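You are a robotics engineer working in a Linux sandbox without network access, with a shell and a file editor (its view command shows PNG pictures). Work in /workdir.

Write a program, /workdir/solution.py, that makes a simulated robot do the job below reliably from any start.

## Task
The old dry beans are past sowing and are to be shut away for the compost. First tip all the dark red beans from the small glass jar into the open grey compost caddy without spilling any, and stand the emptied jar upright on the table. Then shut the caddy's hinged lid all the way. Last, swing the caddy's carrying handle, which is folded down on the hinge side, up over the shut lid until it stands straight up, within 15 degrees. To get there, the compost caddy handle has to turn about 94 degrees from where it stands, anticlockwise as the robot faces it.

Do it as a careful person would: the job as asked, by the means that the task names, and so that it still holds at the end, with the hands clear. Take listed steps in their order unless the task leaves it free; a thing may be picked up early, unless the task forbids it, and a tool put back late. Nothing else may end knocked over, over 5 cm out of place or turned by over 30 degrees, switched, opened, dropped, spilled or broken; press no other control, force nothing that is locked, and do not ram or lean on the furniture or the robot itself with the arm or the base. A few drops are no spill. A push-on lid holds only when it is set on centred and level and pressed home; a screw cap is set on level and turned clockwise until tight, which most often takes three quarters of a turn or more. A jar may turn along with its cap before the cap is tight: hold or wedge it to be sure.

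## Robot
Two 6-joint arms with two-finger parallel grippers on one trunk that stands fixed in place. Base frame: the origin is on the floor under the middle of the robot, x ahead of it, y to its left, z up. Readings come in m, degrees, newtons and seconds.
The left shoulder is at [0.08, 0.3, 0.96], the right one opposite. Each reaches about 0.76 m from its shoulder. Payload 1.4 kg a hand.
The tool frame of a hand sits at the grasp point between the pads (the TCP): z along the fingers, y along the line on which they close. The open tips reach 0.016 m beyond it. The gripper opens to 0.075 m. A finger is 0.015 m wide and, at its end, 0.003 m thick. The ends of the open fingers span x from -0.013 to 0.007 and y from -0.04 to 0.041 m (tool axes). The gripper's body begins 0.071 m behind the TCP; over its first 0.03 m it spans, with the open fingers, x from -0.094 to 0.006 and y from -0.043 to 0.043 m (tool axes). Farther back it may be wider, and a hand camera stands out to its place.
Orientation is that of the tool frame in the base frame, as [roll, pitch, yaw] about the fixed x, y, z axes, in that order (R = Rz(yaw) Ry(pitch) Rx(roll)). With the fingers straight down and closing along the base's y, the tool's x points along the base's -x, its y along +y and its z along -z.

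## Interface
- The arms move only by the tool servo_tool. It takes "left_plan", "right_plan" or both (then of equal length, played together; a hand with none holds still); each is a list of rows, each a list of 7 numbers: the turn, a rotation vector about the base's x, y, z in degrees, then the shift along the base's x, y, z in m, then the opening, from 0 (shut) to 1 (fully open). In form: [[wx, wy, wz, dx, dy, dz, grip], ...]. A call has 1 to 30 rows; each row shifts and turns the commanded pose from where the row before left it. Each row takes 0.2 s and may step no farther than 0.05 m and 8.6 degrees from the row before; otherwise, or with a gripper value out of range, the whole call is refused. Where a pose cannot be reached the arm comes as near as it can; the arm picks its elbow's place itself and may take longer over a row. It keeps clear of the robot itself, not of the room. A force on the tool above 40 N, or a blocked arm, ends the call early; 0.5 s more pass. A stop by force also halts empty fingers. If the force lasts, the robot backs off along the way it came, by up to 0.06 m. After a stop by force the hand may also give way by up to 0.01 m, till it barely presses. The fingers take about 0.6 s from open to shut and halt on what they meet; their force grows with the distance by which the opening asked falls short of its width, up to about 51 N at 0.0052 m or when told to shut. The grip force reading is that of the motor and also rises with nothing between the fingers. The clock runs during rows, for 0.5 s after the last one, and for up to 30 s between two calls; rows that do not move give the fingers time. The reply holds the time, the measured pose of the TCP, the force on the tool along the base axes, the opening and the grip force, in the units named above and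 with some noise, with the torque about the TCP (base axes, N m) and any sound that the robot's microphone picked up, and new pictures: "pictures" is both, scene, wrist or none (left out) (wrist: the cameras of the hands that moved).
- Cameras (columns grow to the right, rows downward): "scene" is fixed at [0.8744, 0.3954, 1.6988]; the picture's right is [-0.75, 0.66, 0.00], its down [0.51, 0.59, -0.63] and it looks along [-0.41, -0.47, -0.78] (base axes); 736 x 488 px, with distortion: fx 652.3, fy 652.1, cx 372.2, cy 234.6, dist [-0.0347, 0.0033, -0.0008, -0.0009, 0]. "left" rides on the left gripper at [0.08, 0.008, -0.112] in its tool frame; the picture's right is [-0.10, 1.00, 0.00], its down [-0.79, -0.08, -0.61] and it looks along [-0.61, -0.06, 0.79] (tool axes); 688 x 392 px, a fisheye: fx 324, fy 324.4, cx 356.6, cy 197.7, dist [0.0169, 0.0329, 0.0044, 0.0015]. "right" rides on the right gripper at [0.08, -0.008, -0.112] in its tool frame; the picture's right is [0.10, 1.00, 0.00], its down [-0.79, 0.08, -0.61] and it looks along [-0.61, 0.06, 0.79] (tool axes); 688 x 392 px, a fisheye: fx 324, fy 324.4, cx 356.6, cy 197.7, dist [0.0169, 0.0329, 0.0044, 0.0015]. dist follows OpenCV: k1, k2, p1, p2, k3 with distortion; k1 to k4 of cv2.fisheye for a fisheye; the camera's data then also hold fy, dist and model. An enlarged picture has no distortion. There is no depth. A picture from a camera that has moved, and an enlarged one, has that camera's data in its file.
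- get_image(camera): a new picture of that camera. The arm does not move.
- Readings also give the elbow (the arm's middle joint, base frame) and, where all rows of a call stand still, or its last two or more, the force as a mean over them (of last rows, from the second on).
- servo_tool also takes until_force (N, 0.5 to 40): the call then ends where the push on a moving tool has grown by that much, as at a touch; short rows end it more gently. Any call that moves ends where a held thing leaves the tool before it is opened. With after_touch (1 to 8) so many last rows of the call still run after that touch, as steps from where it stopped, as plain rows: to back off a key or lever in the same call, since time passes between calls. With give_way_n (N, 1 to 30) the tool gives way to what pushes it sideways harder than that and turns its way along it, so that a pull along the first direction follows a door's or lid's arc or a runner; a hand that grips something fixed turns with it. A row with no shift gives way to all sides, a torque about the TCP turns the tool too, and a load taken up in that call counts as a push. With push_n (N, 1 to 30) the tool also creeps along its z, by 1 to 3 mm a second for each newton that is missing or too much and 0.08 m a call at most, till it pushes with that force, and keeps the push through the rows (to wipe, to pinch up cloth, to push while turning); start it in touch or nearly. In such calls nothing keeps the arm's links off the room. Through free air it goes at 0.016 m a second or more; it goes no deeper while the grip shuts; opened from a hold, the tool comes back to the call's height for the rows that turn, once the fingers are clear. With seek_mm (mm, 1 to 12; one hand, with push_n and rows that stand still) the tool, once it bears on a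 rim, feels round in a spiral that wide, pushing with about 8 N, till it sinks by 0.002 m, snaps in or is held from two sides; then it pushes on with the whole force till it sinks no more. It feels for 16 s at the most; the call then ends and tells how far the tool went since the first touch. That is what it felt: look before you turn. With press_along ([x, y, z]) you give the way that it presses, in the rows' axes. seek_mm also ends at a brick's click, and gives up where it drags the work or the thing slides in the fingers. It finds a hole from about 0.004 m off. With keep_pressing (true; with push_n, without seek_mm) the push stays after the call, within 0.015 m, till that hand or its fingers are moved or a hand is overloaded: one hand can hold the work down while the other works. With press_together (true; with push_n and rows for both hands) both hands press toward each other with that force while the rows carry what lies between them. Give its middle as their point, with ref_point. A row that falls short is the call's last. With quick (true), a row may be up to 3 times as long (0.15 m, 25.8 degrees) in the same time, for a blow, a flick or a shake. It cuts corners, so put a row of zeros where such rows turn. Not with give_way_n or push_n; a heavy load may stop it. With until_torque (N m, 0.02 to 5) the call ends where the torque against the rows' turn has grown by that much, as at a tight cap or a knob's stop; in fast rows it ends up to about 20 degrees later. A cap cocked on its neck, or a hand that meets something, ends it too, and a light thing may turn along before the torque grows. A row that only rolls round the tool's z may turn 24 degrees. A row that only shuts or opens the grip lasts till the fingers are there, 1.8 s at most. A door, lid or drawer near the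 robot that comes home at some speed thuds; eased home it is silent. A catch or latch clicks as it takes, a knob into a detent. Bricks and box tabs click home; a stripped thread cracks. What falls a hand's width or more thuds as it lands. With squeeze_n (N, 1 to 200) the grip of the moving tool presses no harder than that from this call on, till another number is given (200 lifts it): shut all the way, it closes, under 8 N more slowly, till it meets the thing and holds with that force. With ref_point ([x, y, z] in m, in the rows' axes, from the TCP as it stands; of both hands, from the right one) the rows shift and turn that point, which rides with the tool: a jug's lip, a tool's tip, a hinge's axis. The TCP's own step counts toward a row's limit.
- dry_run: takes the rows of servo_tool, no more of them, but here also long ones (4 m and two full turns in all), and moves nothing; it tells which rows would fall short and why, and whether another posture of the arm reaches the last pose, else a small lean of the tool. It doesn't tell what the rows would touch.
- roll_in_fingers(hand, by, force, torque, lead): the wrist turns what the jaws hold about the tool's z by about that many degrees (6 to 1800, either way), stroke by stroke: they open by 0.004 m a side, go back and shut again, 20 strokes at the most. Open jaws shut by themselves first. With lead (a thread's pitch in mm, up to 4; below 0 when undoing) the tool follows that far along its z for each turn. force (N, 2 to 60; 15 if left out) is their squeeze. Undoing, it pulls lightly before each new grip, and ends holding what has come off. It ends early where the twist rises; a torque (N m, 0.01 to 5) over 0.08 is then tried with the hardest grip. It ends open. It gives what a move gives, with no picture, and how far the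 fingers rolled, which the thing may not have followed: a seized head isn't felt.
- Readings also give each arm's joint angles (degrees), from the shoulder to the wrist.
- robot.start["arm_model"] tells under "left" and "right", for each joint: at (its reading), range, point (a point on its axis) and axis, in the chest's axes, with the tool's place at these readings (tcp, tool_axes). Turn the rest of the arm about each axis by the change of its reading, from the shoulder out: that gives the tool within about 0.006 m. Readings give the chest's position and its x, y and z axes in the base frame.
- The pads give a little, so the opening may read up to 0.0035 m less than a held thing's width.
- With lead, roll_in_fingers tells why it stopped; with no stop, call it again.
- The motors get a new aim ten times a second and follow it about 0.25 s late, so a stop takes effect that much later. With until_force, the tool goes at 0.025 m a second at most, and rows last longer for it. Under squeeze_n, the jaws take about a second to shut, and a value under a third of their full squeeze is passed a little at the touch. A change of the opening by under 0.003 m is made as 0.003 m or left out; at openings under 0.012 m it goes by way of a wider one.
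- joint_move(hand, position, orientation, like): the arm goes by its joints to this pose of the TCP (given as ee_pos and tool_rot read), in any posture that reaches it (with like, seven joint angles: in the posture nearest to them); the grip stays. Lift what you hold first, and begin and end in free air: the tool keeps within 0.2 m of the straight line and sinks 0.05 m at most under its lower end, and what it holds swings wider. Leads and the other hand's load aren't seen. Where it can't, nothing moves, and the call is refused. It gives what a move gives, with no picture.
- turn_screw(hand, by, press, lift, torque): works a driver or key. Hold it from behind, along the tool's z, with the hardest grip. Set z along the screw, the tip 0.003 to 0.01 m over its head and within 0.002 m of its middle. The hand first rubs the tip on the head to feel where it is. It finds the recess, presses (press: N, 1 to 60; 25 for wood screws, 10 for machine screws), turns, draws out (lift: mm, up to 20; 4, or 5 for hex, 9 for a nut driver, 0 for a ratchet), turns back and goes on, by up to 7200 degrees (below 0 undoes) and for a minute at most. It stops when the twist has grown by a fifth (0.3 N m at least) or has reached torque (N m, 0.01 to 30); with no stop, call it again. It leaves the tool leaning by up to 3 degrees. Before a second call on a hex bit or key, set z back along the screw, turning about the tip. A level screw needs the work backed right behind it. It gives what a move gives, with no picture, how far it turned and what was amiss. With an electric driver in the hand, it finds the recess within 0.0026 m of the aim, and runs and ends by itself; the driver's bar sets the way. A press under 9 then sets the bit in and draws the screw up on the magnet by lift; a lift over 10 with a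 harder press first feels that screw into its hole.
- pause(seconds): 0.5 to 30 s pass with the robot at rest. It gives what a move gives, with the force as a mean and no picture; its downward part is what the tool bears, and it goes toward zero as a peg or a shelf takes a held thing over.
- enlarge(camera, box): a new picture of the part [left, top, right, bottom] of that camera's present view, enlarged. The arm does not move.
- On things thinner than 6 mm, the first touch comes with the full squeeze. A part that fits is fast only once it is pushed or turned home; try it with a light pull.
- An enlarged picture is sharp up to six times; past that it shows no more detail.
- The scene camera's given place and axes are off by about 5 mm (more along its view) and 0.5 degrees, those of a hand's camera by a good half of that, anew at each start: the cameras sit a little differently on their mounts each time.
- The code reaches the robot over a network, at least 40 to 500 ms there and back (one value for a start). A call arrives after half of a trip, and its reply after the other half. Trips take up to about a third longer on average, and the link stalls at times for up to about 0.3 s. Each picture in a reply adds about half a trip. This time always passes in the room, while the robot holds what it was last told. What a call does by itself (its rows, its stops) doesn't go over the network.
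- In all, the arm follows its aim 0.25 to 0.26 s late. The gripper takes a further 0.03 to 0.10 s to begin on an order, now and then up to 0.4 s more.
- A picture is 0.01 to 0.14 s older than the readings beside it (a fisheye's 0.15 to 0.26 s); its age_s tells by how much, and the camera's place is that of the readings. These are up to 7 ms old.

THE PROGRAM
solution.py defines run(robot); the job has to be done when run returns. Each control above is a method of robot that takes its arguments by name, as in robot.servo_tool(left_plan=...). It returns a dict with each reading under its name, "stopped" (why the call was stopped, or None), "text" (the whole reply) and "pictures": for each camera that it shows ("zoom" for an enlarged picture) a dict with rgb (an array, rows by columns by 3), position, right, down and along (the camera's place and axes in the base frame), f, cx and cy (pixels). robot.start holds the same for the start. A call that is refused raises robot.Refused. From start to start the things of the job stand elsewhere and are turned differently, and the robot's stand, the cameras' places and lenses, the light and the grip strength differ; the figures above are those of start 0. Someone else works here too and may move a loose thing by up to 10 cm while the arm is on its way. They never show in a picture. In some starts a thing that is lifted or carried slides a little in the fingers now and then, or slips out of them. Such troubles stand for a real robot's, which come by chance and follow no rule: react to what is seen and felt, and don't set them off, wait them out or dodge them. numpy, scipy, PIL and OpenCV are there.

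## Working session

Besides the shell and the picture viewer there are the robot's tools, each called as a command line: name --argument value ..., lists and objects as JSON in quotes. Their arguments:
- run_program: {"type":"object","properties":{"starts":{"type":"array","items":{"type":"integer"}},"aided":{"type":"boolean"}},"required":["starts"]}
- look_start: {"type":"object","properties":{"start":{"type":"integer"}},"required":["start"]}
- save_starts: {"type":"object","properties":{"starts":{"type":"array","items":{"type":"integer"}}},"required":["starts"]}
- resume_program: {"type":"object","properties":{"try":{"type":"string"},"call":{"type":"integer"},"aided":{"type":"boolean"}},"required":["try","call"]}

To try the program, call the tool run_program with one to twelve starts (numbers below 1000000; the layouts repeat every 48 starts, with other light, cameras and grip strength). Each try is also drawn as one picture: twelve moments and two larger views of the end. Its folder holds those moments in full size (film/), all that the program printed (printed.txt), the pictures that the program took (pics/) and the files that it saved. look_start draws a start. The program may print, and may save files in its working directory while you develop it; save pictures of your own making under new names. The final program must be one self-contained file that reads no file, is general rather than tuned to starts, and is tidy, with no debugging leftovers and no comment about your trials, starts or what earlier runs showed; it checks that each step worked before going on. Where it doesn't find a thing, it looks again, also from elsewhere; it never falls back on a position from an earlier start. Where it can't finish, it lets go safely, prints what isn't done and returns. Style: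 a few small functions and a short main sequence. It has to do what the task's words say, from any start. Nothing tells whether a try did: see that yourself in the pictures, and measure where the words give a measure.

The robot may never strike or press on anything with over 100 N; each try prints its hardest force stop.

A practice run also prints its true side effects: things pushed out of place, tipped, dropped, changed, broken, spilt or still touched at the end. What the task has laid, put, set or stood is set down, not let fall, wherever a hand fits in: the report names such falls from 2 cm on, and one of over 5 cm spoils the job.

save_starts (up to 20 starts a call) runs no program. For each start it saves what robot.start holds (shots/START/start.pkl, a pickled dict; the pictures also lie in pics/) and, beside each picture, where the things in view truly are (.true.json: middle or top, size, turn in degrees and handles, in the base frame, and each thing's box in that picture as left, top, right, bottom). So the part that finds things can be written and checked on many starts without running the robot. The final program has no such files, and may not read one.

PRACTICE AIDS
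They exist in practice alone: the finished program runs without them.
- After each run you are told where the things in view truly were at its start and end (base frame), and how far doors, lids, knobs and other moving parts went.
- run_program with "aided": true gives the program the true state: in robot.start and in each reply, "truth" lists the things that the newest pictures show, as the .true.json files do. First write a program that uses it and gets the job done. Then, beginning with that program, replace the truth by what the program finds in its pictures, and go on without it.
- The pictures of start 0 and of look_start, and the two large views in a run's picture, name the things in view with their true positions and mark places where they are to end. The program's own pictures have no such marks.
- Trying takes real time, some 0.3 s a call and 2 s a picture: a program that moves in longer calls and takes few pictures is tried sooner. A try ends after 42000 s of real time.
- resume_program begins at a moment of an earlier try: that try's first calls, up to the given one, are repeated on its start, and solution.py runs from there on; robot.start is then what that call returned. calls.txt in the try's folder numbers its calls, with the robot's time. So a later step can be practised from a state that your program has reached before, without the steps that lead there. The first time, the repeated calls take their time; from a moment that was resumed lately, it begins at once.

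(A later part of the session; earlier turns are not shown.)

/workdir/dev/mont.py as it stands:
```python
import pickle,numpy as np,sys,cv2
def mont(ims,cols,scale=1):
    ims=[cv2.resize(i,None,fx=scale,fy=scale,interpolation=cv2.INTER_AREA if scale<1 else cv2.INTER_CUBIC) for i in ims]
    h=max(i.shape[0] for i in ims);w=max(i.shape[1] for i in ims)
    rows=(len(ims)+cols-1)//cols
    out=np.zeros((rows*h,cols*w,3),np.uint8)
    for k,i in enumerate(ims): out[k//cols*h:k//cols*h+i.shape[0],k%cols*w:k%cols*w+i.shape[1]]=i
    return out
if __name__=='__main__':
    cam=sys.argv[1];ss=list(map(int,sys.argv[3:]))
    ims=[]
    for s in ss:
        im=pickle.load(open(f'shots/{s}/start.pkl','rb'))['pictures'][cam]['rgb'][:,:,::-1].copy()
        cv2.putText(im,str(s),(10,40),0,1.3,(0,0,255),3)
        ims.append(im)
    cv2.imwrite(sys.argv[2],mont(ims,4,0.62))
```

View /workdir/dev/m1.png

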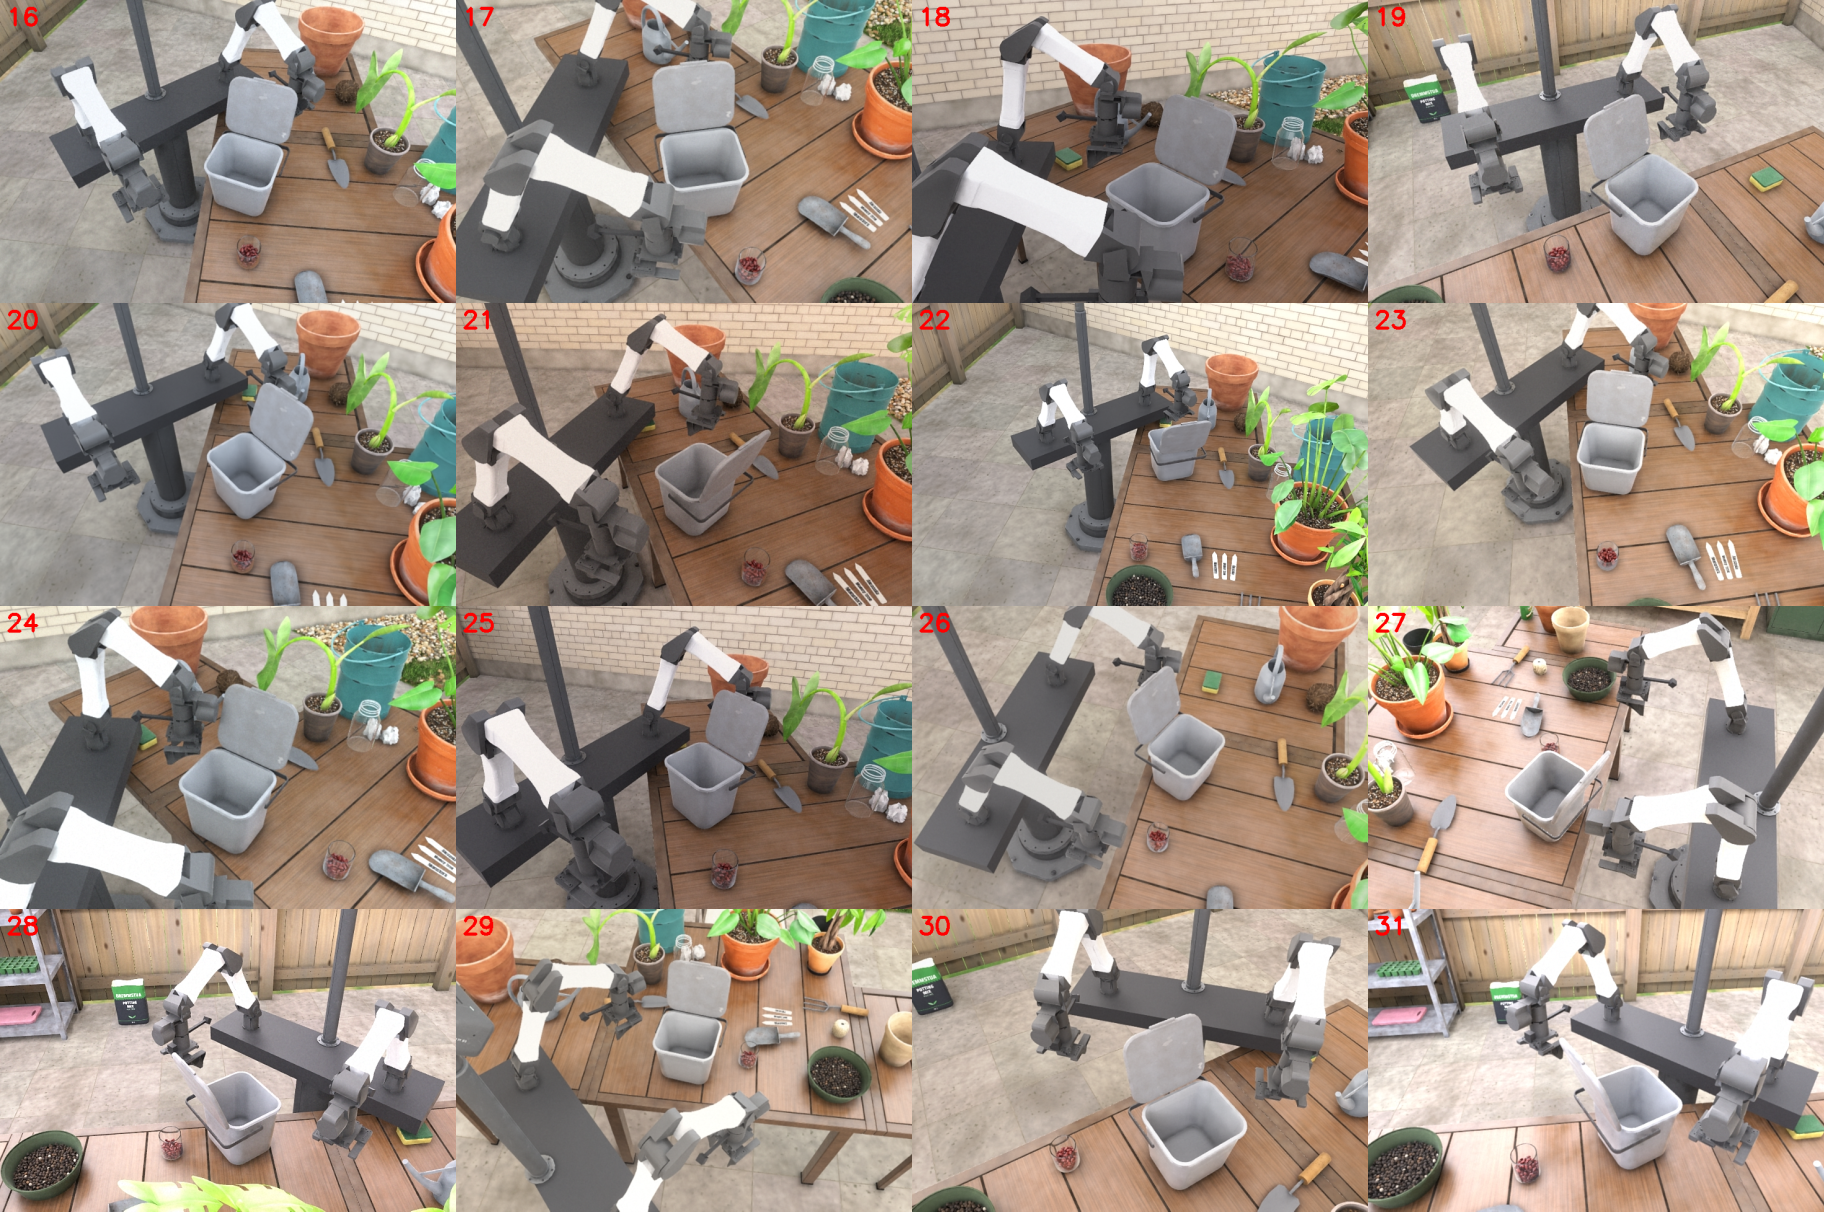

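```bash
cd /workdir; cat > solution.py <<'E'
import numpy as np, pickle, os, time, sys
def run(robot):
    print(os.getcwd(), sys.version, os.cpu_count())
    out={}
    for name,box in dict(jar=[130,295,230,390],cad=[270,140,530,470],hinge=[330,240,450,330],hand=[220,20,370,200],lefth=[510,280,700,470],handle=[290,310,400,420]).items():
        r=robot.enlarge(camera='scene',box=box)
        out[name]=r
        p=r['pictures']['zoom']
        print(name,{k:(v.shape if k=='rgb' else v) for k,v in p.items()})
    print(r['text'])
    r=robot.dry_run(right_plan=[[0,0,0,0.2,0,0.1,1],[0,-60,0,0.2,0,-0.1,1],[0,0,0,0.3,0,0,1]])
    print(r)
    r=robot.servo_tool(right_plan=[[0,0,0,0,0,0.04,1]]*4,left_plan=[[0,0,0,0,0,0.04,1]]*4,pictures='both')
    print(r['text']); print([k for k in r]); print(r.get('truth'))
    pickle.dump(out,open('zooms.pkl','wb'))
E
```

```text
(no output)
```

run_program --starts '[0]' --aided true

```text
start 0: the program ran to its end; ended at 6 s after 8 calls; force stops 0; side effects: none; picture: runs/005_start0/film.png
truly, at the start (base frame, m): jar of bean seeds middle [0.759, -0.207, 0.783], turned -17.0 degrees; compost caddy middle [0.521, 0.096, 0.834], turned -178.0 degrees; patio table top [0.647, 0.173, 0.74], turned -45.0 degrees; compost caddy lid middle [0.525, -0.035, 1.019], turned to 108.0 degrees (shut 0.0, open 108.0); compost caddy handle middle [0.524, 0.002, 0.893], turned to -94.0 degrees (shut -94.0, open 94.0); garden trowel middle [0.577, 0.428, 0.755], turned -37.0 degrees; watering can middle [0.262, 0.601, 0.846], turned 135.0 degrees; sponge middle [0.081, 0.456, 0.756]; leaf stalk middle [0.579, 0.61, 1.02], turned to -0.0 degrees (shut 0.0, open 60.0); elephant ear plant middle [0.707, 0.523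, 0.898], turned -45.0 degrees; grey clay pot middle [0.707, 0.524, 0.812], turned -45.0 degrees
truly, at the end (base frame, m): jar of bean seeds middle [0.759, -0.207, 0.783], turned -17.0 degrees; compost caddy middle [0.521, 0.096, 0.834], turned -178.0 degrees; patio table top [0.647, 0.173, 0.74], turned -45.0 degrees; compost caddy lid middle [0.525, -0.035, 1.019], turned to 108.0 degrees (shut 0.0, open 108.0); compost caddy handle middle [0.524, 0.002, 0.893], turned to -94.0 degrees (shut -94.0, open 94.0); garden trowel middle [0.577, 0.428, 0.755], turned -37.0 degrees; leaf stalk middle [0.579, 0.61, 1.02], turned to -0.0 degrees (shut 0.0, open 60.0); watering can middle [0.262, 0.601, 0.846], turned 135.0 degrees; elephant ear plant middle [0.707, 0.523, 0.898], turned -45.0 degrees; sponge middle [0.081, 0.456, 0.756]; grey clay pot middle [0.707, 0.524, 0.812], turned -45.0 degrees
truly, parts that move: compost caddy lid turns from 0 (shut) to 108 (open) degrees: 108 at the start, 108 to 108 on the way, 108 at the end; compost caddy handle turns from -94 (shut) to 94 (open) degrees: -94 at the start, -94 to -94 on the way, -94 at the end; leaf stalk turns from 0 (shut) to 60 (open) degrees: -0 at the start, -0 to -0 on the way, -0 at the end
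sition: [0.0001, -0.0001, 0.96]
chest axes: [[1.0, 0.0, 0.0], [0.0, 1.0, 0.0], [0.0, 0.0, 1.0]]
['stopped', 'text', 'time_s', 'left_ee_pos', 'left_tool_rot', 'left_contact_force', 'left_wrist_torque', 'left_gripper_width', 'left_grip_force', 'left_joint angles', 'left_elbow', 'left hand out of reach, approached as far as the arm can', 'right_ee_pos', 'right_tool_rot', 'right_contact_force', 'right_wrist_torque', 'right_gripper_width', 'right_grip_force', 'right_joint angles', 'right_elbow', 'right hand out of reach, approached as far as the arm can', "left joints allow a turn about the tool's z of", "right joints allow a turn about the tool's z of", 'chest position', 'chest axes', 'truth', 'pictures']
[{'name': 'jar of bean seeds', 'centre': [0.759, -0.207, 0.783], 'size': [0.068, 0.066, 0.085], 'yaw': -17.0, 'tilt': 0, 'foot_top_z': [0.74, 0.825]}, {'name': 'compost caddy', 'centre': [0.521, 0.096, 0.834], 'size': [0.216, 0.19, 0.188], 'yaw': -178.0, 'tilt': 0, 'foot_top_z': [0.74, 0.928]}, {'name': 'patio table', 'top': [0.647, 0.173, 0.74], 'size': [2.08, 0.69], 'yaw': -45.0}, {'name': 'compost caddy lid', 'centre': [0.525, -0.035, 1.019], 'handles': [[0.526, -0.064, 1.115]], 'moves': 'turns', 'axis': [1.0, 0.03, 0.0], 'pivot': [0.524, 0.001, 0.929], 'now': 108.0, 'shut_open': [0.0, 108.0]}, {'name': 'compost caddy handle', 'centre': [0.524, 0.002, 0.893], 'handles': [[0.525, -0.031, 0.891]], 'moves': 'turns', 'axis': [-1.0, -0.03, 0.0], 'pivot': [0.521, 0.096, 0.9], 'now': -94.0, 'shut_open': [-94.0, 94.0]}, {'name': 'garden trowel', 'centre': [0.577, 0.428, 0.755], 'size': [0.29, 0.07, 0.03], 'yaw': -37.0, 'tilt': 0, 'foot_top_z': [0.74, 0.77]}, {'name': 'leaf stalk', 'centre': [0.579, 0.61, 1.02], 'moves': 'turns', 'axis': [0.71, 0.71, 0.0], 'pivot': [0.719, 0.512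, 1.026], 'now': -0.0, 'shut_open': [0.0, 60.0]}, {'name': 'watering can', 'centre': [0.262, 0.601, 0.846], 'size': [0.321, 0.104, 0.211], 'yaw': 135.0, 'tilt': 0, 'foot_top_z': [0.74, 0.951], 'handles': [[0.212, 0.651, 0.942]]}, {'name': 'elephant ear plant', 'centre': [0.707, 0.523, 0.898], 'size': [0.116, 0.114, 0.302], 'yaw': -45.0, 'tilt': 0, 'foot_top_z': [0.747, 1.049]}, {'name': 'sponge', 'centre': [0.081, 0.456, 0.756], 'corners': [[0.134, 0.446, 0.743], [0.071, 0.509, 0.743], [0.028, 0.467, 0.743], [0.092, 0.403, 0.769]], 'top_z': 0.772}, {'name': 'grey clay pot', 'centre': [0.707, 0.524, 0.812], 'size': [0.131, 0.131, 0.144], 'yaw': -45.0, 'tilt': 0, 'foot_top_z': [0.74, 0.884]}]
```

```bash
cd /workdir/runs/005_start0; ls . pics; cut -c1-1500 printed.txt | head -70; cat calls.txt | cut -c1-200
```

```text
.:
calls.txt
film
film.png
pics
printed.txt
solution.py
zooms.pkl

pics:
000_left.json
000_left.png
000_right.json
000_right.png
000_scene.json
000_scene.png
001_zoom.json
001_zoom.png
002_zoom.json
002_zoom.png
003_zoom.json
003_zoom.png
004_zoom.json
004_zoom.png
005_zoom.json
005_zoom.png
006_zoom.json
006_zoom.png
008_left.json
008_left.png
008_right.json
008_right.png
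008_scene.json
008_scene.png
/workdir/runs/005_start0 3.13.15 (main, Aug  5 2026, 12:25:43) [GCC 15.3.0] 2
jar {'position': array([0.8744, 0.3954, 1.6988]), 'right': array([-0.7545,  0.6563,  0.    ]), 'down': array([ 0.5106,  0.5871, -0.6281]), 'along': array([-0.4122, -0.474 , -0.7781]), 'f': 3306.4, 'cx': 1346.4, 'cy': -307.1, 'age_s': 0.026, 'rgb': (486, 736, 3)}
cad {'position': array([0.8744, 0.3954, 1.6988]), 'right': array([-0.7545,  0.6563,  0.    ]), 'down': array([ 0.5106,  0.5871, -0.6281]), 'along': array([-0.4122, -0.474 , -0.7781]), 'f': 955.0, 'cx': 326.6, 'cy': 138.8, 'age_s': 0.014, 'rgb': (486, 736, 3)}
hinge {'position': array([0.8744, 0.3954, 1.6988]), 'right': array([-0.7545,  0.6563,  0.    ]), 'down': array([ 0.5106,  0.5871, -0.6281]), 'along': array([-0.4122, -0.474 , -0.7781]), 'f': 3517.4, 'cx': 271.7, 'cy': -29.3, 'age_s': 0.015, 'rgb': (486, 736, 3)}
hand {'position': array([0.8744, 0.3954, 1.6988]), 'right': array([-0.7545,  0.6563,  0.    ]), 'down': array([ 0.5106,  0.5871, -0.6281]), 'along': array([-0.4122, -0.474 , -0.7781]), 'f': 1753.7, 'cx': 576.2, 'cy': 579.3, 'age_s': 0.045, 'rgb': (486, 736, 3)}
lefth {'position': array([0.8744, 0.3954, 1.6988]), 'right': array([-0.7545,  0.6563,  0.    ]), 'down': array([ 0.5106,  0.5871, -0.6281]), 'along': array([-0.4122, -0.474 , -0.7781]), 'f': 1638.6, 'cx': -223.7, 'cy': -114.5, 'age_s': 0.033, 'rgb': (486, 736, 3)}
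handle {'position': array([0.8744, 0.3954, 1.6988]), 'right': array([-0.7545,  0.6563,  0.    ]), 'down': array([ 0.5106,  0.5871, -0.6281]), 'along': array([-0.4122, -0.474 , -0.7781]), 'f': 2867.4, 'cx': 487.8, 'cy': -332.0, 'age_s': 0.02, 'rgb': (486, 736, 3)}
4.40 times; it has an f, cx and cy of its own
{'stopped': None, 'text': 'right hand would fall short: row 1, 2, 3 (row 1: joint 4 at its end (1 is at the shoulder); short by 0.118 m and 0.0 degrees; no clear posture reaches the last pose from here)', 'right hand would fall short': 'row 1, 2, 3 (row 1: joint 4 at its end (1 is at the shoulder); short by 0.118 m and 0.0 degrees; no clear posture reaches the last pose from here)', 'truth': [{'name': 'jar of bean seeds', 'centre': [0.759, -0.207, 0.783], 'size': [0.068, 0.066, 0.085], 'yaw': -17.0, 'tilt': 0, 'foot_top_z': [0.74, 0.825]}, {'name': 'compost caddy', 'centre': [0.521, 0.096, 0.834], 'size': [0.216, 0.19, 0.188], 'yaw': -178.0, 'tilt': 0, 'foot_top_z': [0.74, 0.928]}, {'name': 'patio table', 'top': [0.647, 0.173, 0.74], 'size': [2.08, 0.69], 'yaw': -45.0}, {'name': 'compost caddy lid', 'centre': [0.525, -0.035, 1.019], 'handles': [[0.526, -0.064, 1.115]], 'moves': 'turns', 'axis': [1.0, 0.03, 0.0], 'pivot': [0.524, 0.001, 0.929], 'now': 108.0, 'shut_open': [0.0, 108.0]}, {'name': 'compost caddy handle', 'centre': [0.524, 0.002, 0.893], 'handles': [[0.525, -0.031, 0.891]], 'moves': 'turns', 'axis': [-1.0, -0.03, 0.0], 'pivot': [0.521, 0.096, 0.9], 'now': -94.0, 'shut_open': [-94.0, 94.0]}, {'name': 'garden trowel', 'centre': [0.577, 0.428, 0.755], 'size': [0.29, 0.07, 0.03], 'yaw': -37.0, 'tilt': 0, 'foot_top_z': [0.74, 0.77]}, {'name': 'watering can', 'centre': [0.262, 0.601, 0.846], 'size': [0.321, 0.104, 0.211], 'yaw': 135.0, 'tilt': 0, 'foot_top_z':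 [0.74, 0.
time_s: 5.0
left_ee_pos: [0.393, 0.3006, 1.0071]
left_tool_rot: [179.6, -0.6, 179.4]
left_contact_force: [-2.1, -0.2, -2.3]
left_wrist_torque: [0.0, -0.04, 0.02]
left_gripper_width: 0.075
left_grip_force: 0.1
left_joint angles: [0.2, 25.1, 0.0, 67.8, 87.7, 90.4, -0.4]
left_elbow: [0.1919, 0.2998, 1.199]
left hand out of reach, approached as far as the arm can: row 4 (row 4: joint 4 at its end (1 is at the shoulder); short by 0.034 m and 0.0 degrees)
right_ee_pos: [0.3961, -0.2971, 1.0085]
right_tool_rot: [179.6, 0.1, -179.4]
right_contact_force: [-4.7, -1.0, -3.6]
right_wrist_torque: [-0.02, -0.04, 0.01]
right_gripper_width: 0.075
right_grip_force: 0.1
right_joint angles: [0.4, 25.2, 0.0, 67.0, 87.7, 89.6, -0.2]
right_elbow: [0.1931, -0.299, 1.1991]
right hand out of reach, approached as far as the arm can: row 4 (row 4: joint 4 at its end (1 is at the shoulder); short by 0.036 m and 0.0 degrees)
left joints allow a turn about the tool's z of: [120.0, -120.0]
right joints allow a turn about the tool's z of: [120.0, -120.0]
chest position: [0.0001, -0.0001, 0.96]
chest axes: [[1.0, 0.0, 0.0], [0.0, 1.0, 0.0], [0.0, 0.0, 1.0]]
['stopped', 'text', 'time_s', 'left_ee_pos', 'left_tool_rot', 'left_contact_force', 'left_wrist_torque', 'left_gripper_width', 'left_grip_force', 'left_joint angles', 'left_elbow', 'left hand out of reach, approached as far as the arm can', 'right_ee_pos', 'right_tool_rot', 'right_contact_force', 'right_wrist_torque', 'right_gripper_width', 'right_grip_force', 'right_joint angles', 'right_elbow', 'right hand out of reach, approached as far as the arm can', "left joints allow a turn about the tool's z of", "right joints allow a turn about the tool's z of", 'chest position', 'chest axes', 'truth', 'pictures']
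[{'name': 'jar of bean seeds', 'centre': [0.759, -0.207, 0.783], 'size': [0.068, 0.066, 0.085], 'yaw': -17.0, 'tilt': 0, 'foot_top_z': [0.74, 0.825]}, {'name': 'compost caddy', 'centre': [0.521, 0.096, 0.834], 'size': [0.216, 0.19, 0.188], 'yaw': -178.0, 'tilt': 0, 'foot_top_z': [0.74, 0.928]}, {'name': 'patio table', 'top': [0.647, 0.173, 0.74], 'size': [2.08, 0.69], 'yaw': -45.0}, {'name': 'compost caddy lid', 'centre': [0.525, -0.035, 1.019], 'handles': [[0.526, -0.064, 1.115]], 'moves': 'turns', 'axis': [1.0, 0.03, 0.0], 'pivot': [0.524, 0.001, 0.929], 'now': 108.0, 'shut_open': [0.0, 108.0]}, {'name': 'compost caddy handle', 'centre': [0.524, 0.002, 0.893], 'handles': [[0.525, -0.031, 0.891]], 'moves': 'turns', 'axis': [-1.0, -0.03, 0.0], 'pivot': [0.521, 0.096, 0.9], 'now': -94.0, 'shut_open': [-94.0, 94.0]}, {'name': 'garden trowel', 'centre': [0.577, 0.428, 0.755], 'size': [0.29, 0.07, 0.03], 'yaw': -37.0, 'tilt': 0, 'foot_top_z': [0.74, 0.77]}, {'name': 'leaf stalk', 'centre': [0.579, 0.61, 1.02], 'moves': 'turns', 'axis': [0.71, 0.71, 0.0], 'pivot': [0.719, 0.512, 1.026], 'now': -0.0, 'shut_open': [0.0, 60.0]}, {'name': 'watering can', 'centre': [0.262, 0.601, 0.846], 'size': [0.321, 0.104, 0.211], 'yaw': 135.0, 'tilt': 0, 'foot_top_z': [0.74, 0.951], 'handles': [[0.212, 0.651, 0.942]]}, {'name': 'elephant ear plant', 'centre': [0.707, 0.523, 0.898], 'size': [0.116, 0.114, 0.302], 'yaw': -45.0, 'tilt': 0, 'foot_top_z': [0.747, 1.049]}, {'name': 'sponge', 'centre': [
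1 0.2 s enlarge
2 0.8 s enlarge
3 1.2 s enlarge
4 1.8 s enlarge
5 2.3 s enlarge
6 2.8 s enlarge
7 3.3 s dry_run
8 5.0 s servo_tool
```

```bash
cd /workdir; python3 -c "
import sys;sys.path.insert(0,'dev')
from mont import mont
import cv2
cv2.imwrite('dev/v.png',mont([cv2.imread(f'runs/005_start0/pics/00{i}_zoom.png') for i in range(1,7)],2))"
```

```text
(no output)
```

View /workdir/dev/v.png

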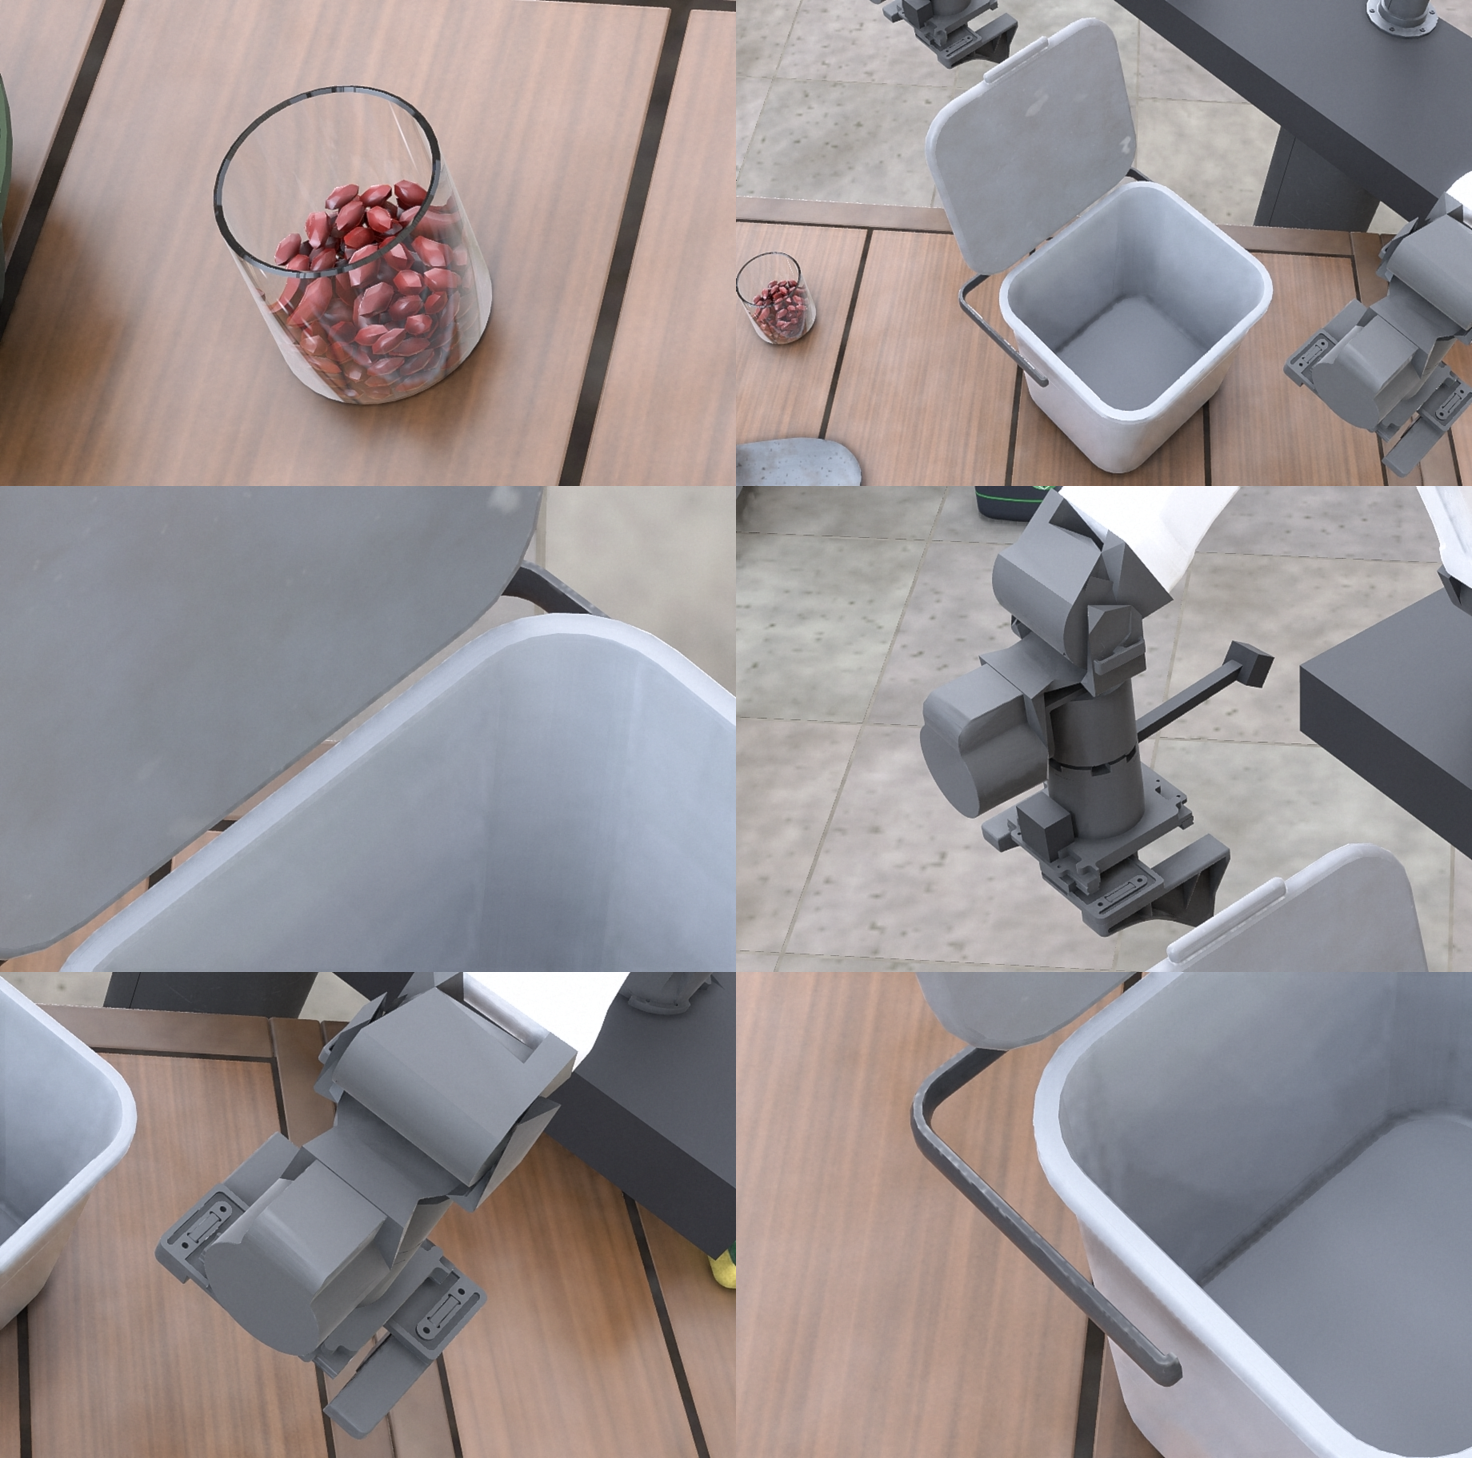

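```bash
cd /workdir; cat > dev/kin.py <<'E'
import numpy as np
from scipy.spatial.transform import Rotation as Rot
UP=np.array([0,0,1.])
SH={'left':np.array([0.06,0.3,0.96]),'right':np.array([0.06,-0.3,0.96])}
OFF,L1,L2,L3,LZ,LX,CRANK=0.02,0.264,0.2522,0.074,0.1663,0.044,np.radians(13.76)
LO=np.radians([-140,-88,14,-88,-88,-118]);HI=np.radians([140,118,175,88,88,118])
def fk(hand,q):
    q=np.asarray(q,float)
    yaw,a,b,c,phi,rho=[q[...,i,None] for i in range(6)]
    out=np.concatenate([np.cos(yaw),np.sin(yaw),0*yaw],-1); n=np.cross(UP,out)
    dirn=lambda t: np.sin(t)*out+np.cos(t)*UP
    s=SH[hand]+OFF*out; e=s+L1*dirn(a); w4=e+L2*dirn(a+b-CRANK); d=dirn(a+b+c); w=w4+L3*d
    u=np.cross(d,n)
    z=np.cos(phi)*d+np.sin(phi)*n; y0=np.cos(phi)*n-np.sin(phi)*d; x0=-u
    x=np.cos(rho)*x0+np.sin(rho)*y0; y=np.cos(rho)*y0-np.sin(rho)*x0
    return w+LZ*z+LX*x,np.stack([x,y,z],-1),(s,e,w4,w,u)
def ik(hand,p,R):
    x,z=R[...,0],R[...,2]
    w=p-LZ*z-LX*x-SH[hand]
    yaw=np.arctan2(w[...,1],w[...,0])
    out=np.stack([np.cos(yaw),np.sin(yaw),0*yaw],-1); n=np.cross(UP,out)
    dot=lambda a,b:(a*b).sum(-1)
    phi=np.arcsin(np.clip(dot(z,n),-1,1)); t=np.arctan2(dot(z,out),z[...,2]); t=np.where(t<-1,t+2*np.pi,t)
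    d=np.sin(t)[...,None]*out+np.cos(t)[...,None]*UP; x0=np.cross(n,d)
    rho=np.arctan2(dot(x,np.cross(z,x0)),dot(x,x0))
    r=dot(w,out)-OFF-L3*np.sin(t); h=w[...,2]-L3*np.cos(t); D=np.hypot(r,h)
    bend=np.arccos(np.clip((D*D-L1*L1-L2*L2)/(2*L1*L2),-1,1))
    a=np.arctan2(r,h)-np.arctan2(L2*np.sin(bend),L1+L2*np.cos(bend)); b=bend+CRANK
    return np.stack([yaw,a,b,t-a-b,phi,rho],-1),L1+L2-D
def q_of(hand,j):
    j=np.radians(j); s=1 if hand=='right' else -1
    return np.array([s*j[0],j[1],j[3],j[4],-s*(j[5]-np.pi/2),s*j[6]])
def j_of(hand,q):
    s=1 if hand=='right' else -1; q=np.degrees(q)
    return [s*q[0],q[1],0,q[2],q[3],90-s*q[4],s*q[5]]
def pose(r,hand):
    return np.array(r[hand+'_ee_pos']),Rot.from_euler('xyz',r[hand+'_tool_rot'],degrees=True).as_matrix()
if __name__=='__main__':
    import pickle
    np.set_printoptions(precision=4,suppress=True)
    for s in range(3):
        d=pickle.load(open(f'shots/{s}/start.pkl','rb'))
        for h in SH:
            m=d['arm_model'][h]; q=q_of(h,m['at']); p,R,J=fk(h,q)
            print(h,p-np.array(m['tcp'])-[0,0,.96],np.abs(R.T-np.array(m['tool_axes'])).max(),p-pose(d,h)[0],np.abs(ik(h,p,R)[0]-q).max())
    q=np.random.uniform(LO,HI,(1000,6))*[.3,.5,1,1,1,1]; p,R,_=fk('left',q); print(np.median(np.abs(ik('left',p,R)[0]-q).max(-1)))
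E
python3 dev/kin.py
cat > dev/lib.py <<'E'
import numpy as np, pickle, json, cv2
from kin import *
np.set_printoptions(precision=4,suppress=True,linewidth=160)
def unit(v): v=np.asarray(v,float); return v/np.linalg.norm(v,axis=-1,keepdims=True)
def project(pic,P):
    c=(np.asarray(P)-pic['position'])@np.array([pic['right'],pic['down'],pic['along']]).T
    x,y,z=c[...,0],c[...,1],c[...,2]
    if pic.get('model')=='fisheye':
        r=np.hypot(x,y)+1e-12; t=np.arctan2(r,z); k=pic['dist']; s=t*(1+k[0]*t**2+k[1]*t**4+k[2]*t**6+k[3]*t**8)/r; u,v=x*s,y*s
    else:
        u,v=x/z,y/z
        if pic.get('model')=='radial':
            k1,k2,p1,p2,k3=pic['dist']; r2=u*u+v*v; s=1+k1*r2+k2*r2**2+k3*r2**3
            u,v=u*s+2*p1*u*v+p2*(r2+2*u*u),v*s+p1*(r2+2*v*v)+2*p2*u*v
    return np.stack([pic['cx']+pic['f']*u,pic['cy']+pic.get('fy',pic['f'])*v],-1)
def zoom_on(robot,cam,pic,c,rad):
    uv=project(pic,c); s=pic['f']*rad/np.linalg.norm(c-pic['position'])
    H,W=pic['rgb'].shape[:2]
    return robot.enlarge(camera=cam,box=[int(max(0,uv[0]-s*1.5)),int(max(0,uv[1]-s)),int(min(W,uv[0]+s*1.5)),int(min(H,uv[1]+s))])['pictures']['zoom']
def rpy(R): return Rot.from_matrix(R).as_euler('xyz',degrees=True).tolist()
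def jmove(robot,h,q):
    p,R,_=fk(h,q)
    return robot.joint_move(hand=h,position=p.tolist(),orientation=rpy(R),like=[float(x) for x in j_of(h,q)])
def thing(r,name):
    for t in r['truth']:
        if t['name']==name: return t
E
cat > solution.py <<'E'
import sys; sys.path.insert(0,'/workdir/dev')
from lib import *
def run(robot):
    sc=robot.start['pictures']['scene']; out=[]
    h='right'
    robot.servo_tool(right_plan=[[0,0,0,-0.01,-0.02,0.04,1]]*2)
    p=np.array([0.40,-0.17,1.22]); v=unit(sc['position']-p)
    z=unit(np.cross(v,UP))*-1
    z=z if z[0]>0 else -z
    up=np.cross(z,v); up*=np.sign(up[2])
    for x,g in [(-up,1),(-v,1),(-v,0)]:
        R=np.stack([x,np.cross(z,x),z],-1)
        q,sl=ik(h,p,R); print(np.degrees(q),sl)
        r=jmove(robot,h,q)
        r=robot.servo_tool(right_plan=[[0,0,0,0,0,0,g]]*3,pictures='both')
        print(r['text'])
        pp,RR=pose(r,h); print('fk err',fk(h,q_of(h,r['right_joint angles']))[0]-pp,'cmd err',pp-p,np.degrees(Rot.from_matrix(RR@R.T).as_rotvec()))
        out.append((r,zoom_on(robot,'scene',sc,pp-0.11*z-0.02*x,0.13)))
    pickle.dump(out,open('out.pkl','wb'))
E
```

```text
left [-0.      0.      0.0001] 8.264231733256104e-05 [-0.0002  0.0002  0.0001] 1.1102230246251565e-15
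right [-0.     -0.0001 -0.    ] 5.2799129065469325e-05 [-0.0001 -0.0001 -0.    ] 2.220446049250313e-16
left [-0.     -0.0001  0.    ] 7.630325543277899e-05 [0.0001 0.0001 0.0001] 4.440892098500626e-16
right [-0.0001 -0.      0.    ] 0.00010940114857406653 [ 0.      0.0001 -0.0001] 8.881784197001252e-16
left [-0.0001  0.      0.    ] 7.569209323032432e-05 [-0.0002 -0.0002  0.    ] 6.661338147750939e-16
right [ 0. -0. -0.] 0.00010638074787756597 [-0.0001 -0.0001  0.0001] 4.440892098500626e-16
8.881784197001252e-16
```

run_program --starts '[8]'

```text
start 8: the program crashed; ended at 1 s after 2 calls; force stops 0; side effects: none; picture: runs/006_start8/film.png
truly, at the start (base frame, m): jar of bean seeds middle [0.604, -0.233, 0.783], turned -80.0 degrees; compost caddy middle [0.554, 0.038, 0.834], turned 169.0 degrees; patio table top [0.682, 0.138, 0.74], turned -45.0 degrees; compost caddy lid middle [0.528, -0.09, 1.019], turned to 108.0 degrees (shut 0.0, open 108.0); compost caddy handle middle [0.535, -0.054, 0.893], turned to -94.0 degrees (shut -94.0, open 94.0); garden trowel middle [0.612, 0.393, 0.755], turned -37.0 degrees; watering can middle [0.297, 0.566, 0.846], turned 135.0 degrees; sponge middle [0.117, 0.421, 0.756]; leaf stalk middle [0.615, 0.575, 1.02], turned to -0.0 degrees (shut 0.0, open 60.0); elephant ear plant middle [0.743, 0.488, 0.898], turned -45.0 degrees; grey clay pot middle [0.742, 0.488, 0.812], turned -45.0 degrees
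truly, at the end (base frame, m): jar of bean seeds middle [0.604, -0.233, 0.783], turned -80.0 degrees; compost caddy middle [0.554, 0.038, 0.834], turned 169.0 degrees; patio table top [0.682, 0.138, 0.74], turned -45.0 degrees; compost caddy lid middle [0.528, -0.09, 1.019], turned to 108.0 degrees (shut 0.0, open 108.0); compost caddy handle middle [0.535, -0.054, 0.893], turned to -94.0 degrees (shut -94.0, open 94.0); garden trowel middle [0.612, 0.393, 0.755], turned -37.0 degrees; watering can middle [0.297, 0.566, 0.846], turned 135.0 degrees; sponge middle [0.117, 0.421, 0.756]; leaf stalk middle [0.615, 0.575, 1.02], turned to -0.0 degrees (shut 0.0, open 60.0); elephant ear plant middle [0.743, 0.488, 0.898], turned -45.0 degrees; grey clay pot middle [0.742, 0.488, 0.812], turned -45.0 degrees
truly, parts that move: compost caddy lid turns from 0 (shut) to 108 (open) degrees: 108 at the start, 108 to 108 on the way, 108 at the end; compost caddy handle turns from -94 (shut) to 94 (open) degrees: -94 at the start, -94 to -94 on the way, -94 at the end; leaf stalk turns from 0 (shut) to 60 (open) degrees: -0 at the start, -0 to -0 on the way, -0 at the end
[  48.4093   32.8285   53.7554  183.4161  -79.0658 -145.6247] 0.031106722981477597
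Traceback (most recent call last):
  File "solution.py", line 14, in run
    r=jmove(robot,h,q)
  File "/workdir/dev/lib.py", line 23, in jmove
    return robot.joint_move(hand=h,position=p.tolist(),orientation=rpy(R),like=[float(x) for x in j_of(h,q)])
           ~~~~~~~~~~~~~~~~^^^^^^^^^^^^^^^^^^^^^^^^^^^^^^^^^^^^^^^^^^^^^^^^^^^^^^^^^^^^^^^^^^^^^^^^^^^^^^^^^^
Refused: it found no way there; nothing moved
```

```bash
cd /workdir; cat > solution.py <<'E'
import sys; sys.path.insert(0,'/workdir/dev')
from lib import *
def run(robot):
    sc=robot.start['pictures']['scene']; out=[]
    h='right'
    robot.servo_tool(right_plan=[[0,0,0,-0.01,-0.02,0.04,1]]*2)
    p=np.array([0.50,-0.30,1.25]); v=unit(sc['position']-p)
    rng=np.random.default_rng(0); Rs=Rot.random(400000,random_state=0).as_matrix()
    Q,sl=ik(h,p,Rs); ok=(sl>0.02)&((Q>LO+0.1)&(Q<HI-0.1)).all(-1)
    for ax,g in [(1,1),(0,1),(0,0)]:
        sc_=np.abs(Rs[:,:,ax]@v)*ok-0.003*np.abs(Q[:,4])
        i=sc_.argmax(); q=Q[i]; R=Rs[i]; print(np.degrees(q),sc_[i])
        r=jmove(robot,h,q)
        r=robot.servo_tool(right_plan=[[0,0,0,0,0,0,g]]*3,pictures='both')
        pp,RR=pose(r,h); print('fk err',fk(h,q_of(h,r['right_joint angles']))[0]-pp,'cmd err',pp-p,np.degrees(Rot.from_matrix(RR@R.T).as_rotvec()),r['time_s'],r['right_contact_force'])
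        out.append((r,zoom_on(robot,'scene',sc,pp-0.13*R[:,2]-0.02*R[:,0],0.16)))
    pickle.dump(out,open('out.pkl','wb'))
E
python3 - <<'E'
import pickle,sys
sys.path.insert(0,'/workdir/dev')
from lib import *
for s in range(60):
    sc=pickle.load(open(f'/workdir/shots/{s}/start.pkl','rb'))['pictures']['scene']
    uv=project(sc,np.array([0.50,-0.30,1.25]))
    if 100<uv[0]<636 and 90<uv[1]<400: print(s,uv,sc['position'])
E
```

```text
6 [248.1741  90.0965] [1.3427 0.4512 1.811 ]
7 [172.3803 214.8049] [ 0.9413 -0.2864  1.6691]
9 [233.5602 206.2188] [ 0.8005 -0.6851  1.5615]
13 [258.5175 135.6142] [1.5527 0.4526 2.0954]
14 [275.1893 375.0401] [ 0.6063 -0.523   1.6614]
15 [267.6791 327.2283] [ 0.6821 -0.4686  1.6974]
16 [192.8641 203.7265] [ 0.9479 -0.3978  1.6372]
17 [380.1678 268.2332] [ 0.548  -0.625   1.6889]
18 [392.8537 259.57  ] [ 0.5002 -0.7135  1.5049]
19 [155.1713 152.1276] [ 1.0617 -0.2798  1.5696]
20 [126.845  171.3059] [ 1.0673 -0.3335  1.6376]
21 [246.7676 243.5413] [ 0.7767 -0.6334  1.5971]
22 [280.8324 167.1267] [ 1.6426 -0.8883  2.005 ]
23 [243.7928 207.2702] [ 0.8794 -0.5081  1.7165]
24 [378.8627 362.5155] [ 0.5085 -0.6206  1.6942]
25 [227.0328 250.2198] [ 0.8094 -0.5169  1.5086]
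26 [308.9897 292.851 ] [ 0.6964 -0.6774  1.9708]
28 [260.0354 105.9633] [1.1961 0.5378 1.7553]
29 [498.3996 261.2326] [ 0.0422 -0.5875  2.0289]
32 [300.5399 241.3362] [ 0.6976 -0.9382  1.7207]
33 [521.7173 280.3907] [ 0.1861 -0.5321  1.7416]
35 [256.0268 245.7159] [ 0.7225 -0.5998  1.5965]
36 [489.8716 211.7669] [ 0.1407 -0.6164  1.5895]
38 [210.4862 166.394 ] [ 1.2957 -0.3741  1.8221]
39 [170.397  183.6302] [ 0.9823 -0.4825  1.6377]
40 [202.3031 185.1991] [0.7678 0.2898 1.7918]
41 [177.6097 249.1826] [ 0.8923 -0.3551  1.6495]
43 [231.9831 185.3375] [ 0.806  -0.658   1.5538]
46 [320.7023 239.7063] [ 0.5932 -0.7284  1.5738]
54 [270.6539 197.6102] [ 1.0321 -0.8715  1.7818]
55 [616.3163 305.3632] [ 0.1025 -0.3816  1.7048]
```

run_program --starts '[32]' --aided true

```text
start 32: the program ran to its end; ended at 11 s after 10 calls; force stops 0; side effects: none; picture: runs/007_start32/film.png
truly, at the start (base frame, m): jar of bean seeds middle [0.657, -0.105, 0.783], turned 100.0 degrees; compost caddy middle [0.612, 0.125, 0.834], turned 45.0 degrees; patio table top [0.83, 0.065, 0.74], turned -90.0 degrees; compost caddy lid middle [0.522, 0.216, 1.02], turned to 106.8 degrees (shut 0.0, open 108.0); compost caddy handle middle [0.546, 0.192, 0.893], turned to -94.0 degrees (shut -94.0, open 94.0); green mixing tub middle [0.66, -0.5, 0.776], turned -90.0 degrees
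truly, at the end (base frame, m): jar of bean seeds middle [0.657, -0.105, 0.783], turned 100.0 degrees; compost caddy middle [0.612, 0.125, 0.834], turned 45.0 degrees; patio table top [0.83, 0.065, 0.74], turned -90.0 degrees; compost caddy lid middle [0.522, 0.216, 1.02], turned to 106.8 degrees (shut 0.0, open 108.0); compost caddy handle middle [0.546, 0.192, 0.893], turned to -94.0 degrees (shut -94.0, open 94.0)
truly, parts that move: compost caddy lid turns from 0 (shut) to 108 (open) degrees: 106.8 at the start, 106.8 to 106.8 on the way, 106.8 at the end; compost caddy handle turns from -94 (shut) to 94 (open) degrees: -94 at the start, -94 to -94 on the way, -94 at the end
[  2.9806  -3.1759  75.3341  35.3622   1.3705 -37.6295] 0.9999273328531915
fk err [0.0001 0.0003 0.0001] cmd err [ 0.0014 -0.0007  0.0029] [ 0.1294 -0.4914 -0.2938] 4.0 [1.0, 0.9, 0.9]
[-4.2961  6.5354 56.0986 55.1932  0.0803 48.0567] 0.9996584221991845
fk err [ 0.0001  0.0003 -0.0001] cmd err [-0.0004  0.002   0.0012] [-0.1514 -0.1739  0.6637] 7.2 [-2.5, 0.7, -4.9]
[-4.2961  6.5354 56.0986 55.1932  0.0803 48.0567] 0.9996584221991845
fk err [ 0.0001  0.0002 -0.0003] cmd err [ 0.0006  0.002  -0.0009] [-0.2033 -0.0215  0.6453] 10.4 [-0.2, 0.2, -1.7]
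```

```bash
cd /workdir/dev; cat > v1.py <<'E'
from lib import *
from mont import mont
out=pickle.load(open('../runs/007_start32/out.pkl','rb'))
ims=[]
for k,(r,z) in enumerate(out):
    im=cv2.resize(z['rgb'][:,:,::-1],None,fx=1.3,fy=1.3,interpolation=cv2.INTER_CUBIC); p,R=pose(r,'right')
    o=R[:,0] if k==0 else R[:,1]; c=p if k==0 else p-0.044*R[:,0]
    for a in np.arange(-0.12,0.121,0.04):
        u=(project(z,np.array([c+a*o+0.02*R[:,2],c+a*o-0.30*R[:,2]]))*1.3).astype(int); cv2.line(im,tuple(u[0]),tuple(u[1]),(0,255,0) if abs(a)>1e-6 else (0,0,255),1); cv2.putText(im,'%d'%round(a*1000),tuple(u[0]),0,.5,(255,0,0),1)
    for a in np.arange(-0.28,0.01,0.04):
        u=(project(z,np.array([c+0.12*o+a*R[:,2],c-0.12*o+a*R[:,2]]))*1.3).astype(int); cv2.line(im,tuple(u[0]),tuple(u[1]),(0,255,0),1); cv2.putText(im,'%d'%round(a*1000),tuple(u[0]),0,.5,(255,0,0),1)
    ims.append(im)
ims.append(mont([out[1][0]['pictures']['right']['rgb'][:,:,::-1],out[2][0]['pictures']['right']['rgb'][:,:,::-1]],1,0.8))
cv2.imwrite('v.png',mont(ims,2))
E
python3 v1.py
```

```text
(no output)
```

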